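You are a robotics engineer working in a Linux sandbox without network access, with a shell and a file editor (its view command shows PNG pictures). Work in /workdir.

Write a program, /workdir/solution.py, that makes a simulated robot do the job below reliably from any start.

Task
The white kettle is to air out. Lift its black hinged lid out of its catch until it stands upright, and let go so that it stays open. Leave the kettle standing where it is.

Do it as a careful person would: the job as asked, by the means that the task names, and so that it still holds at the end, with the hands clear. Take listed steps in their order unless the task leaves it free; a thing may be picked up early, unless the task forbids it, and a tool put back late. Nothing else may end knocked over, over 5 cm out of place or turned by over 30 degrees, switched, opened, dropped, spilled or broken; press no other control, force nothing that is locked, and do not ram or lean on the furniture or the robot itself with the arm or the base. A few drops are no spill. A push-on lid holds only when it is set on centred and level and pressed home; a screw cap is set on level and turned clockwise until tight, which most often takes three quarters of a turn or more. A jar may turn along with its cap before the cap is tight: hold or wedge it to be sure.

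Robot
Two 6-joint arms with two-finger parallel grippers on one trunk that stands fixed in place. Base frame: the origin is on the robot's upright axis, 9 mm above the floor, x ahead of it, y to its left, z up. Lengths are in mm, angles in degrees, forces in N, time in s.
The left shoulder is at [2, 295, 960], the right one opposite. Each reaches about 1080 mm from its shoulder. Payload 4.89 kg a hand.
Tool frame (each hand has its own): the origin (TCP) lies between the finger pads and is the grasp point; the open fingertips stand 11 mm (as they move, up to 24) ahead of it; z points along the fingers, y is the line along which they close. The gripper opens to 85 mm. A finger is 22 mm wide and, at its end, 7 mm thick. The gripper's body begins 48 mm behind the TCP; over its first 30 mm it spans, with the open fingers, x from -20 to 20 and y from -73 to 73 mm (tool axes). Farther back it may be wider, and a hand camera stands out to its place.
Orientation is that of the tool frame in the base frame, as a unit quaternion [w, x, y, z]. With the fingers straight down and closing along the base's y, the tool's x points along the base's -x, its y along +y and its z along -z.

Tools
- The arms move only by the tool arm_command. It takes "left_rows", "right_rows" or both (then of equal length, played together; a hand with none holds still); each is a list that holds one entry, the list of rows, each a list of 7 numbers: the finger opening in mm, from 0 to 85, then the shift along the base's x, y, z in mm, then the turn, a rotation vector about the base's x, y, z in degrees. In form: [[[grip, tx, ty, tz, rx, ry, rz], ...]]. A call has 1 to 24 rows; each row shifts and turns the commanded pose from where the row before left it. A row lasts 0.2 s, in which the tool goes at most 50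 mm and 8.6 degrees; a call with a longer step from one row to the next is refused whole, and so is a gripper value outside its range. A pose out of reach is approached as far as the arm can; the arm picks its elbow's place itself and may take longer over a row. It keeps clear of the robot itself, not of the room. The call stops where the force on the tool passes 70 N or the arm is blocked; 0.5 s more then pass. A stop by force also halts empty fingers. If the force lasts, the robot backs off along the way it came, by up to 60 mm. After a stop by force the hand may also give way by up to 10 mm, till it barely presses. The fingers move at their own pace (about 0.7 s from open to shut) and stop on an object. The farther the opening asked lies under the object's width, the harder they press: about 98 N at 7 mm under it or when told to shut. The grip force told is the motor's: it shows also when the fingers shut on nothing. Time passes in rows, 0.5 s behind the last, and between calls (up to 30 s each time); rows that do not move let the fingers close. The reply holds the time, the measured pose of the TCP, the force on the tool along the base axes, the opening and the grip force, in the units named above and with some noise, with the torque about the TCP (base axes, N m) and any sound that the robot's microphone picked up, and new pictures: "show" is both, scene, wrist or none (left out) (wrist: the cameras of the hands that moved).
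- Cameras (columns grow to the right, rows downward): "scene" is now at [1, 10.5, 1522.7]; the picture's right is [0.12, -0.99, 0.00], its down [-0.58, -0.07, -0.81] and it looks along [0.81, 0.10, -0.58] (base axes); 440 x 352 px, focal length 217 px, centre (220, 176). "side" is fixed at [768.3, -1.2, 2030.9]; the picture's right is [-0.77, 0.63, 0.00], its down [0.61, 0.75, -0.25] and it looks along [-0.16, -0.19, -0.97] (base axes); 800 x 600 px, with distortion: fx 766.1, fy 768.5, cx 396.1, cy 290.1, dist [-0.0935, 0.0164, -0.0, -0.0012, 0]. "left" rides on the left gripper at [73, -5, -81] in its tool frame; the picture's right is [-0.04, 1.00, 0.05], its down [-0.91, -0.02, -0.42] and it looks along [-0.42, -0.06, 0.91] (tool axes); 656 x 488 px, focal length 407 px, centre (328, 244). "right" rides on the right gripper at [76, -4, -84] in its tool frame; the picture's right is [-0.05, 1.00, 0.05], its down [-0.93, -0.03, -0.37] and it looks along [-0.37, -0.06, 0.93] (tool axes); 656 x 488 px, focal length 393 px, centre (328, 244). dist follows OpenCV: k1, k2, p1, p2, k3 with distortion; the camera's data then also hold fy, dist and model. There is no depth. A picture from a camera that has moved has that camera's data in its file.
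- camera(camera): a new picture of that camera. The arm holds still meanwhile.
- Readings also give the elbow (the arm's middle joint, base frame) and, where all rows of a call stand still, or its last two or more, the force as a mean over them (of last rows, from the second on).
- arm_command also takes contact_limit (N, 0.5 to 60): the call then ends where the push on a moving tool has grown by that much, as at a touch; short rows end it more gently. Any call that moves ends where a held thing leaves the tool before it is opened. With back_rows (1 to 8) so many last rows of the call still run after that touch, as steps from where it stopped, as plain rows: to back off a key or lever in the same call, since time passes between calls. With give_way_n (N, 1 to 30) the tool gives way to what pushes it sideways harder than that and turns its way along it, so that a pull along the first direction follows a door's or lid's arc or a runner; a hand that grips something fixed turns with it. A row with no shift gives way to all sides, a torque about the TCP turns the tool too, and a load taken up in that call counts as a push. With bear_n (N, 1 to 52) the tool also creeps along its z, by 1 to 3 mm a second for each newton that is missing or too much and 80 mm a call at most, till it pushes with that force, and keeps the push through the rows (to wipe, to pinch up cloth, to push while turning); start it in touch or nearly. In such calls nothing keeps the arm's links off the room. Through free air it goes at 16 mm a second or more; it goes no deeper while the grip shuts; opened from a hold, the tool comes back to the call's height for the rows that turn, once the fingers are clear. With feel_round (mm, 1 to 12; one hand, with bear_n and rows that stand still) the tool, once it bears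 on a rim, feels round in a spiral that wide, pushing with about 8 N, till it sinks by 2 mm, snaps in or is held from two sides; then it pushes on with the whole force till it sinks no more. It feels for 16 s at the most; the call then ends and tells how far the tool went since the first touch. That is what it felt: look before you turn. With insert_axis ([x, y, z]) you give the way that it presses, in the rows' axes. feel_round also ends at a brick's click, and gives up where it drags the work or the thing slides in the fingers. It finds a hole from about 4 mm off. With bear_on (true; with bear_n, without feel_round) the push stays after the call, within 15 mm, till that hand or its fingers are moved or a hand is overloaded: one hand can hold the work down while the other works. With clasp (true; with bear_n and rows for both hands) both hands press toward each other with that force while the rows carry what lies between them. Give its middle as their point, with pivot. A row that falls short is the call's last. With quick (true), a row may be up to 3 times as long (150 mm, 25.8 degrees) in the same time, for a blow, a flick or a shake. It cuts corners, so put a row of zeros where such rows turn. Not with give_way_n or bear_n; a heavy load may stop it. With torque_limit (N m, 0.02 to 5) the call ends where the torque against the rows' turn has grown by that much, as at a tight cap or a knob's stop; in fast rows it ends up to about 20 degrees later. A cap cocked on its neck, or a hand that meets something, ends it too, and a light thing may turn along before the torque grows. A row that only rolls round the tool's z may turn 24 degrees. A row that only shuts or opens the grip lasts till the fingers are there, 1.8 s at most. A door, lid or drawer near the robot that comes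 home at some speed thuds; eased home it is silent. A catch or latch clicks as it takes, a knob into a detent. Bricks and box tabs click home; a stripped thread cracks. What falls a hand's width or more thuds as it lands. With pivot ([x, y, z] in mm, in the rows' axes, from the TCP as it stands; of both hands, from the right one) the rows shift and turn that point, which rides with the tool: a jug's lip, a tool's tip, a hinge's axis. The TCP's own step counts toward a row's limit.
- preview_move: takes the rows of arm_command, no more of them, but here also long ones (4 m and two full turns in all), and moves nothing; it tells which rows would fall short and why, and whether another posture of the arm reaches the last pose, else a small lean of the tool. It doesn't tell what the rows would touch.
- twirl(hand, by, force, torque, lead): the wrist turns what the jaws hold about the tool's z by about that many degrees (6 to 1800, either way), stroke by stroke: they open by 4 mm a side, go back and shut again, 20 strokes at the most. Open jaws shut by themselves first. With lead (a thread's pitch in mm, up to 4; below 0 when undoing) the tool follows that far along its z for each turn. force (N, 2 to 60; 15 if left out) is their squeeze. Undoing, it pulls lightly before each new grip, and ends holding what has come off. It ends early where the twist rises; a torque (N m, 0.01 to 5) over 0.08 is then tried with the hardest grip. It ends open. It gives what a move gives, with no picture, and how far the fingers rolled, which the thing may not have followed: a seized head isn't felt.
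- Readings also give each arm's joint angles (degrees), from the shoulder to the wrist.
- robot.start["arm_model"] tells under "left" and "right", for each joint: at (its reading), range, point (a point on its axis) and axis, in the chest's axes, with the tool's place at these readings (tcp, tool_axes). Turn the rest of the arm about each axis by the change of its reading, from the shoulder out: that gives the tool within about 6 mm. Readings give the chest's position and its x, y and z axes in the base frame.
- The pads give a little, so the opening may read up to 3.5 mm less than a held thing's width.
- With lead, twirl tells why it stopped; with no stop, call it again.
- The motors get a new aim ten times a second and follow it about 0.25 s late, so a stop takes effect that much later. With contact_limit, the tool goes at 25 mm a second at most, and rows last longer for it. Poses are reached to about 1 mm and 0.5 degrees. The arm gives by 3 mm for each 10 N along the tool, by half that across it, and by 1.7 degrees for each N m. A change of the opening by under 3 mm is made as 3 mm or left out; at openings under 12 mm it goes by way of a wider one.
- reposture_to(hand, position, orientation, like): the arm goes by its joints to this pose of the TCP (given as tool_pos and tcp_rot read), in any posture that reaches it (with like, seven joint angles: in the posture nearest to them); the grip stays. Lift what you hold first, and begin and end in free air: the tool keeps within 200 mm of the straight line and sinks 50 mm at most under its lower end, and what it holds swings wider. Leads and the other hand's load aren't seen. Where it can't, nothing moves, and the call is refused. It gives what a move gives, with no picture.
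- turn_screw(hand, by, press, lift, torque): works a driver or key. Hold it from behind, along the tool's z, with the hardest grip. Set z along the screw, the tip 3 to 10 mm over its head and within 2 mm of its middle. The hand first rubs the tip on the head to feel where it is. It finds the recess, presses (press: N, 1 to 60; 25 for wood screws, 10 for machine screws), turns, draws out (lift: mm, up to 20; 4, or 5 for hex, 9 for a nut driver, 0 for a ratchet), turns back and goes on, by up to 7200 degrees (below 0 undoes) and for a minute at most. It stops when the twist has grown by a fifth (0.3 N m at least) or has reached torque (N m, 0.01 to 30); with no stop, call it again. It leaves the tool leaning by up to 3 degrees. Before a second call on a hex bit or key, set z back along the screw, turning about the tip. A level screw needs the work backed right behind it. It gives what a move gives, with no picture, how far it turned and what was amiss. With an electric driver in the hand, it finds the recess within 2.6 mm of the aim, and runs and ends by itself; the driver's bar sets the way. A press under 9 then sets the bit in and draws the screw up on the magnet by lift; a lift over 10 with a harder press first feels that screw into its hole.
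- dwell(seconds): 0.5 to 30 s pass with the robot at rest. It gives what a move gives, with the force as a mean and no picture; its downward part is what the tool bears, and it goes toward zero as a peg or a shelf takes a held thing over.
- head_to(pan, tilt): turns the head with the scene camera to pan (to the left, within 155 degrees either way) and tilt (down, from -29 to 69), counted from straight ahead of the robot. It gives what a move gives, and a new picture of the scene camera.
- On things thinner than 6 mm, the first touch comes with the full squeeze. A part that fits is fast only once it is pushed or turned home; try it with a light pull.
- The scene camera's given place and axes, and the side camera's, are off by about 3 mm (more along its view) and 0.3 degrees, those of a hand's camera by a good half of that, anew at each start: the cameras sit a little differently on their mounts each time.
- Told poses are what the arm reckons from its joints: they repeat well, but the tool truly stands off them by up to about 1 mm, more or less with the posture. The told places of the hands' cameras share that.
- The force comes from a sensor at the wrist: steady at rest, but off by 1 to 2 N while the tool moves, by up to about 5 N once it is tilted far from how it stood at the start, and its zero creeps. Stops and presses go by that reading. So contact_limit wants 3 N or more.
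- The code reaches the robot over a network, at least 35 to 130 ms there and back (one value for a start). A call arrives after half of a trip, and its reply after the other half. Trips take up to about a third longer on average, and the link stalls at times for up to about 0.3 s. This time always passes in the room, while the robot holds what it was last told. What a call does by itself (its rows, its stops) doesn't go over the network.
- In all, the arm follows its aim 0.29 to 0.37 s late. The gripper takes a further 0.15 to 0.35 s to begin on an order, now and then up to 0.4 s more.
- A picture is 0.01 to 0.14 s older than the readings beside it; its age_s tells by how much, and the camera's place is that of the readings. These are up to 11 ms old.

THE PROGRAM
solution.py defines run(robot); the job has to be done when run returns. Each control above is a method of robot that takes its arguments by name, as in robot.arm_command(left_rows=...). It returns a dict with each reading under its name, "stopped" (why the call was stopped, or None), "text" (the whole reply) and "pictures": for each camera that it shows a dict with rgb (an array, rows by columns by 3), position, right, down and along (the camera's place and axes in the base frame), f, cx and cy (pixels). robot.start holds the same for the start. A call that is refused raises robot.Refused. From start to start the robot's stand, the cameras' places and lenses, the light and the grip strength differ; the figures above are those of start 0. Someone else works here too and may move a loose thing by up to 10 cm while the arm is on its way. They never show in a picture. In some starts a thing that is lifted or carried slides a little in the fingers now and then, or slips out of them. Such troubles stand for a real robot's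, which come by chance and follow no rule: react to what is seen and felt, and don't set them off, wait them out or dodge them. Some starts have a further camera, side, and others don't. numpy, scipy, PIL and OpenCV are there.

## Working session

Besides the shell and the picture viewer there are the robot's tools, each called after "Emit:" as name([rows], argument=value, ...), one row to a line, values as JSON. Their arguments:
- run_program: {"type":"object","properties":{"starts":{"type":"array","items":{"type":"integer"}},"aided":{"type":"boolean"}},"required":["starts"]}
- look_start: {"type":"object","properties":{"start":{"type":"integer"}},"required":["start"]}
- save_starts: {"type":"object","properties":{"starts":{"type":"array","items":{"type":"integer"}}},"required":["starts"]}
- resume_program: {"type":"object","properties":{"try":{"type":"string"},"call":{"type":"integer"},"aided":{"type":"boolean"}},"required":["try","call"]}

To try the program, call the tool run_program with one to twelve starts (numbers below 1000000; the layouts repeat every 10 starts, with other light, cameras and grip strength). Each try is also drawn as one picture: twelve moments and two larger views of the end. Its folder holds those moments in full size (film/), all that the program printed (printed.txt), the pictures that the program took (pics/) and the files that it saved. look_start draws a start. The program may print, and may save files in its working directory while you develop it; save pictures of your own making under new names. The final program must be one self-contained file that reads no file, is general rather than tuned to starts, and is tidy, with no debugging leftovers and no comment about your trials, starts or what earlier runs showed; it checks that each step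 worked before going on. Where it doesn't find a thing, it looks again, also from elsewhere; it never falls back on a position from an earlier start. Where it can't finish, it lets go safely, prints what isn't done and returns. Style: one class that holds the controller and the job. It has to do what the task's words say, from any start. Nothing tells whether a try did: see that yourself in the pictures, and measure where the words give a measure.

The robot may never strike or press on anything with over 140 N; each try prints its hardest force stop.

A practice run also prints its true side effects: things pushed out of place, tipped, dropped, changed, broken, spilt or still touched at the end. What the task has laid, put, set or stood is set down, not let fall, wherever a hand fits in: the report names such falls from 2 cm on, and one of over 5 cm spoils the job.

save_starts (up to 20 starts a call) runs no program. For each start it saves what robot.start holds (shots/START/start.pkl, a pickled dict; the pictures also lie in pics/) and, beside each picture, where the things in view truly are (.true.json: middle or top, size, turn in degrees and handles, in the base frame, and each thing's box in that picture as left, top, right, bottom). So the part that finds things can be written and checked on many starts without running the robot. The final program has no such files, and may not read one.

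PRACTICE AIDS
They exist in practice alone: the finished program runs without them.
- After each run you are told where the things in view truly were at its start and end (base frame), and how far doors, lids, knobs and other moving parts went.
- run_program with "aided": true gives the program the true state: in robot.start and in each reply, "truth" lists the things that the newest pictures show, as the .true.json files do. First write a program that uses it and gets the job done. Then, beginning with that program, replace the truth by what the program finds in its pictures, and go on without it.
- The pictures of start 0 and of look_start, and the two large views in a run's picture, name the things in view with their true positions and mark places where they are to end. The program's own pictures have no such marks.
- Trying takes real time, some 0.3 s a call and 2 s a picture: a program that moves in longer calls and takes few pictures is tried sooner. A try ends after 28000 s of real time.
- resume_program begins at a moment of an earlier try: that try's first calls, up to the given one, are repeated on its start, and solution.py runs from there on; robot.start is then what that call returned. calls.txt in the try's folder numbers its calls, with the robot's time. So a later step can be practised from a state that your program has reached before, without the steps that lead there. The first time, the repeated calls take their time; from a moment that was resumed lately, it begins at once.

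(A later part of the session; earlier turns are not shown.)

Emit:
run_program(starts=[271820,161801,141422,173203,223604,264575,577216,693147,301028,477129,845093,903086])

```text
start 271820: the program ran to its end; ended at 110 s after 59 calls; force stops 0; side effects: none; picture: runs/020_start271820/film.png
truly, at the start (base frame, mm): kettle lid middle [893.0, -104.0, 1105.0], turned to -0.0 degrees (shut 0.0, open 82.0)
truly, at the end (base frame, mm): kettle lid middle [858.0, -140.0, 1163.0], turned to 81.9 degrees (shut 0.0, open 82.0); kettle middle [873.0, -124.0, 1004.0], turned -134.0 degrees; kettle switch middle [787.0, -73.0, 928.0], turned to 0.0 degrees (shut 0.0, open 14.0); mug middle [1144.0, -98.0, 1454.0], turned -83.0 degrees; sponge middle [923.0, -325.0, 923.0]; mug middle [1141.0, -265.0, 1454.0], turned -89.0 degrees
truly, parts that move: kettle lid turns from 0 (shut) to 82 (open) degrees: -0 at the start, -0 to 82 on the way, 81.9 at the end; kettle switch turns from 0 (shut) to 14 (open) degrees: -0 at the start, -0 to -0 on the way, 0 at the end; dishwasher program dial turns from 0 (shut) to 240 (open) degrees: 0 at the start, 0 to 0 on the way, 0 at the end
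Done: the lid stands open and the hands are clear.

start 161801: the program ran to its end; ended at 107 s after 60 calls; force stops 0; side effects: none; picture: runs/020_start161801/film.png
truly, at the start (base frame, mm): kettle lid middle [913.0, 4.0, 1107.0], turned to -0.0 degrees (shut 0.0, open 82.0)
truly, at the end (base frame, mm): kettle lid middle [920.0, -45.0, 1165.0], turned to 81.8 degrees (shut 0.0, open 82.0); kettle middle [917.0, -23.0, 1007.0], turned -82.0 degrees; kettle switch middle [824.0, -60.0, 931.0], turned to 0.0 degrees (shut 0.0, open 14.0); mug middle [1176.0, -59.0, 1457.0], turned -111.0 degrees
truly, parts that move: kettle lid turns from 0 (shut) to 82 (open) degrees: -0 at the start, -0 to 82 on the way, 81.8 at the end; kettle switch turns from 0 (shut) to 14 (open) degrees: -0 at the start, -0 to -0 on the way, 0 at the end; dishwasher program dial turns from 0 (shut) to 240 (open) degrees: 0 at the start, 0 to 0 on the way, 0 at the end
Done: the lid stands open and the hands are clear.

start 141422: the program ran to its end; ended at 115 s after 67 calls; force stops 0; side effects: none; picture: runs/020_start141422/film.png
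truly, at the start (base frame, mm): kettle lid middle [840.0, -112.0, 1109.0], turned to -0.0 degrees (shut 0.0, open 82.0)
truly, at the end (base frame, mm): kettle lid middle [835.0, -161.0, 1167.0], turned to 82.0 degrees (shut 0.0, open 82.0); kettle middle [837.0, -140.0, 1008.0], turned -96.0 degrees; kettle switch middle [738.0, -154.0, 932.0], turned to 0.0 degrees (shut 0.0, open 14.0); sponge middle [882.0, -326.0, 927.0]; mug middle [1114.0, -123.0, 1458.0], turned -46.0 degrees
truly, parts that move: kettle lid turns from 0 (shut) to 82 (open) degrees: -0 at the start, -0 to 82 on the way, 82 at the end; kettle switch turns from 0 (shut) to 14 (open) degrees: -0 at the start, -0 to -0 on the way, 0 at the end; dishwasher program dial turns from 0 (shut) to 240 (open) degrees: 0 at the start, 0 to 0 on the way, 0 at the end; dishwasher power button slides from 0 (shut) to 2 (open) mm: -0 at the start, -0 to -0 on the way, -0 at the end; kitchen scale tare button slides from 0 (shut) to 2 (open) mm: -0 at the start, -0 to -0 on the way, -0 at the end
Done: the lid stands open and the hands are clear.

start 173203: the program ran to its end; ended at 107 s after 62 calls; force stops 0; side effects: none; picture: runs/020_start173203/film.png
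truly, at the start (base frame, mm): kettle lid middle [942.0, -44.0, 1106.0], turned to -0.0 degrees (shut 0.0, open 82.0)
truly, at the end (base frame, mm): kettle lid middle [913.0, -85.0, 1164.0], turned to 81.9 degrees (shut 0.0, open 82.0); kettle middle [926.0, -67.0, 1005.0], turned -126.0 degrees; kettle switch middle [833.0, -30.0, 930.0], turned to 0.0 degrees (shut 0.0, open 14.0); mug middle [1143.0, -188.0, 1456.0], turned -149.0 degrees; mug middle [1184.0, -27.0, 1456.0], turned -60.0 degrees
truly, parts that move: kettle lid turns from 0 (shut) to 82 (open) degrees: -0 at the start, -0 to 82 on the way, 81.9 at the end; kettle switch turns from 0 (shut) to 14 (open) degrees: -0 at the start, -0 to -0 on the way, 0 at the end; dishwasher program dial turns from 0 (shut) to 240 (open) degrees: 0 at the start, 0 to 0 on the way, 0 at the end
Done: the lid stands open and the hands are clear.

start 223604: the program ran to its end; ended at 105 s after 62 calls; force stops 0; side effects: none; picture: runs/020_start223604/film.png
truly, at the start (base frame, mm): kettle lid middle [912.0, 84.0, 1117.0], turned to -0.0 degrees (shut 0.0, open 82.0)
truly, at the end (base frame, mm): kettle lid middle [897.0, 37.0, 1174.0], turned to 81.9 degrees (shut 0.0, open 82.0); kettle middle [903.0, 57.0, 1016.0], turned -108.0 degrees; kettle switch middle [804.0, 65.0, 940.0], turned to 0.0 degrees (shut 0.0, open 14.0); mug middle [1144.0, 81.0, 1466.0], turned -69.0 degrees
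truly, parts that move: kettle lid turns from 0 (shut) to 82 (open) degrees: -0 at the start, -0 to 82 on the way, 81.9 at the end; kettle switch turns from 0 (shut) to 14 (open) degrees: -0 at the start, -0 to -0 on the way, 0 at the end; dishwasher program dial turns from 0 (shut) to 240 (open) degrees: 0 at the start, 0 to 0 on the way, 0 at the end
Done: the lid stands open and the hands are clear.

start 264575: the program ran to its end; ended at 115 s after 66 calls; force stops 0; side effects: none; picture: runs/020_start264575/film.png
truly, at the start (base frame, mm): kettle lid middle [898.0, 42.0, 1115.0], turned to -0.0 degrees (shut 0.0, open 82.0)
truly, at the end (base frame, mm): kettle lid middle [876.0, -2.0, 1173.0], turned to 81.9 degrees (shut 0.0, open 82.0); kettle middle [886.0, 18.0, 1014.0], turned -118.0 degrees; kettle switch middle [789.0, 42.0, 938.0], turned to 0.0 degrees (shut 0.0, open 14.0)
truly, parts that move: kettle lid turns from 0 (shut) to 82 (open) degrees: -0 at the start, -0 to 82 on the way, 81.9 at the end; kettle switch turns from 0 (shut) to 14 (open) degrees: -0 at the start, -0 to -0 on the way, 0 at the end; dishwasher program dial turns from 0 (shut) to 240 (open) degrees: 0 at the start, 0 to 0 on the way, 0 at the end
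Done: the lid stands open and the hands are clear.

start 577216: the program ran to its end; ended at 115 s after 59 calls; force stops 0; side effects: none; picture: runs/020_start577216/film.png
truly, at the start (base frame, mm): kettle lid middle [923.0, 11.0, 1121.0], turned to -0.0 degrees (shut 0.0, open 82.0)
truly, at the end (base frame, mm): kettle lid middle [954.0, -28.0, 1179.0], turned to 81.9 degrees (shut 0.0, open 82.0); kettle middle [940.0, -11.0, 1021.0], turned -53.0 degrees; kettle switch middle [878.0, -89.0, 945.0], turned to 0.0 degrees (shut 0.0, open 14.0); mug middle [1166.0, -41.0, 1471.0], turned -78.0 degrees
truly, parts that move: kettle lid turns from 0 (shut) to 82 (open) degrees: -0 at the start, -0 to 82 on the way, 81.9 at the end; kettle switch turns from 0 (shut) to 14 (open) degrees: -0 at the start, -0 to -0 on the way, 0 at the end; dishwasher program dial turns from 0 (shut) to 240 (open) degrees: 0 at the start, 0 to 0 on the way, 0 at the end
Done: the lid stands open and the hands are clear.

start 693147: the program ran to its end; ended at 103 s after 60 calls; force stops 0; side effects: none; picture: runs/020_start693147/film.png
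truly, at the start (base frame, mm): kettle lid middle [872.0, 113.0, 1115.0], turned to -0.0 degrees (shut 0.0, open 82.0)
truly, at the end (base frame, mm): kettle lid middle [841.0, 74.0, 1172.0], turned to 81.9 degrees (shut 0.0, open 82.0); kettle middle [854.0, 91.0, 1014.0], turned -129.0 degrees; kettle switch middle [764.0, 133.0, 938.0], turned to 0.0 degrees (shut 0.0, open 14.0); mug middle [1107.0, 78.0, 1464.0], turned -121.0 degrees
truly, parts that move: kettle lid turns from 0 (shut) to 82 (open) degrees: -0 at the start, -0 to 82 on the way, 81.9 at the end; kettle switch turns from 0 (shut) to 14 (open) degrees: -0 at the start, -0 to -0 on the way, 0 at the end; dishwasher program dial turns from 0 (shut) to 240 (open) degrees: 0 at the start, 0 to 0 on the way, 0 at the end
Done: the lid stands open and the hands are clear.

start 301028: the program ran to its end; ended at 101 s after 61 calls; force stops 0; side effects: none; picture: runs/020_start301028/film.png
truly, at the start (base frame, mm): kettle lid middle [912.0, 18.0, 1112.0], turned to -0.0 degrees (shut 0.0, open 82.0)
truly, at the end (base frame, mm): kettle lid middle [934.0, -27.0, 1169.0], turned to 81.9 degrees (shut 0.0, open 82.0); kettle middle [924.0, -7.0, 1011.0], turned -63.0 degrees; kettle switch middle [849.0, -72.0, 935.0], turned to 0.0 degrees (shut 0.0, open 14.0); mug middle [1163.0, 74.0, 1461.0], turned -55.0 degrees
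truly, parts that move: kettle lid turns from 0 (shut) to 82 (open) degrees: -0 at the start, -0 to 82 on the way, 81.9 at the end; kettle switch turns from 0 (shut) to 14 (open) degrees: -0 at the start, -0 to -0 on the way, 0 at the end; dishwasher program dial turns from 0 (shut) to 240 (open) degrees: 0 at the start, 0 to 0 on the way, 0 at the end
Done: the lid stands open and the hands are clear.

start 477129: the program ran to its end; ended at 106 s after 59 calls; force stops 0; side effects: none; picture: runs/020_start477129/film.png
truly, at the start (base frame, mm): kettle lid middle [904.0, 82.0, 1107.0], turned to -0.0 degrees (shut 0.0, open 82.0)
truly, at the end (base frame, mm): kettle lid middle [899.0, 32.0, 1165.0], turned to 81.9 degrees (shut 0.0, open 82.0); kettle middle [901.0, 54.0, 1006.0], turned -96.0 degrees; kettle switch middle [802.0, 39.0, 930.0], turned to 0.0 degrees (shut 0.0, open 14.0); mug middle [1155.0, -8.0, 1456.0], turned -113.0 degrees; mug middle [1147.0, 173.0, 1456.0], turned -132.0 degrees
truly, parts that move: kettle lid turns from 0 (shut) to 82 (open) degrees: -0 at the start, -0 to 82 on the way, 81.9 at the end; kettle switch turns from 0 (shut) to 14 (open) degrees: -0 at the start, -0 to -0 on the way, 0 at the end; dishwasher program dial turns from 0 (shut) to 240 (open) degrees: 0 at the start, 0 to 0 on the way, 0 at the end
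Done: the lid stands open and the hands are clear.

start 845093: the program ran to its end; ended at 112 s after 60 calls; force stops 0; side effects: none; picture: runs/020_start845093/film.png
truly, at the start (base frame, mm): kettle lid middle [942.0, -44.0, 1106.0], turned to -0.0 degrees (shut 0.0, open 82.0)
truly, at the end (base frame, mm): kettle lid middle [913.0, -84.0, 1164.0], turned to 81.8 degrees (shut 0.0, open 82.0); kettle middle [925.0, -66.0, 1005.0], turned -126.0 degrees; kettle switch middle [833.0, -29.0, 930.0], turned to 0.0 degrees (shut 0.0, open 14.0); mug middle [1143.0, -188.0, 1456.0], turned -149.0 degrees; mug middle [1184.0, -27.0, 1456.0], turned -60.0 degrees
truly, parts that move: kettle lid turns from 0 (shut) to 82 (open) degrees: -0 at the start, -0 to 82 on the way, 81.8 at the end; kettle switch turns from 0 (shut) to 14 (open) degrees: -0 at the start, -0 to -0 on the way, 0 at the end; dishwasher program dial turns from 0 (shut) to 240 (open) degrees: 0 at the start, 0 to 0 on the way, 0 at the end
Done: the lid stands open and the hands are clear.

start 903086: the program ran to its end; ended at 115 s after 61 calls; force stops 0; side effects: none; picture: runs/020_start903086/film.png
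truly, at the start (base frame, mm): kettle lid middle [923.0, 11.0, 1121.0], turned to -0.0 degrees (shut 0.0, open 82.0)
truly, at the end (base frame, mm): kettle lid middle [953.0, -29.0, 1179.0], turned to 81.7 degrees (shut 0.0, open 82.0); kettle middle [940.0, -12.0, 1021.0], turned -54.0 degrees; kettle switch middle [876.0, -89.0, 945.0], turned to 0.0 degrees (shut 0.0, open 14.0); mug middle [1166.0, -41.0, 1471.0], turned -78.0 degrees
truly, parts that move: kettle lid turns from 0 (shut) to 82 (open) degrees: -0 at the start, -0 to 82 on the way, 81.7 at the end; kettle switch turns from 0 (shut) to 14 (open) degrees: -0 at the start, -0 to -0 on the way, 0 at the end; dishwasher program dial turns from 0 (shut) to 240 (open) degrees: 0 at the start, 0 to 0 on the way, 0 at the end
Done: the lid stands open and the hands are clear.
```

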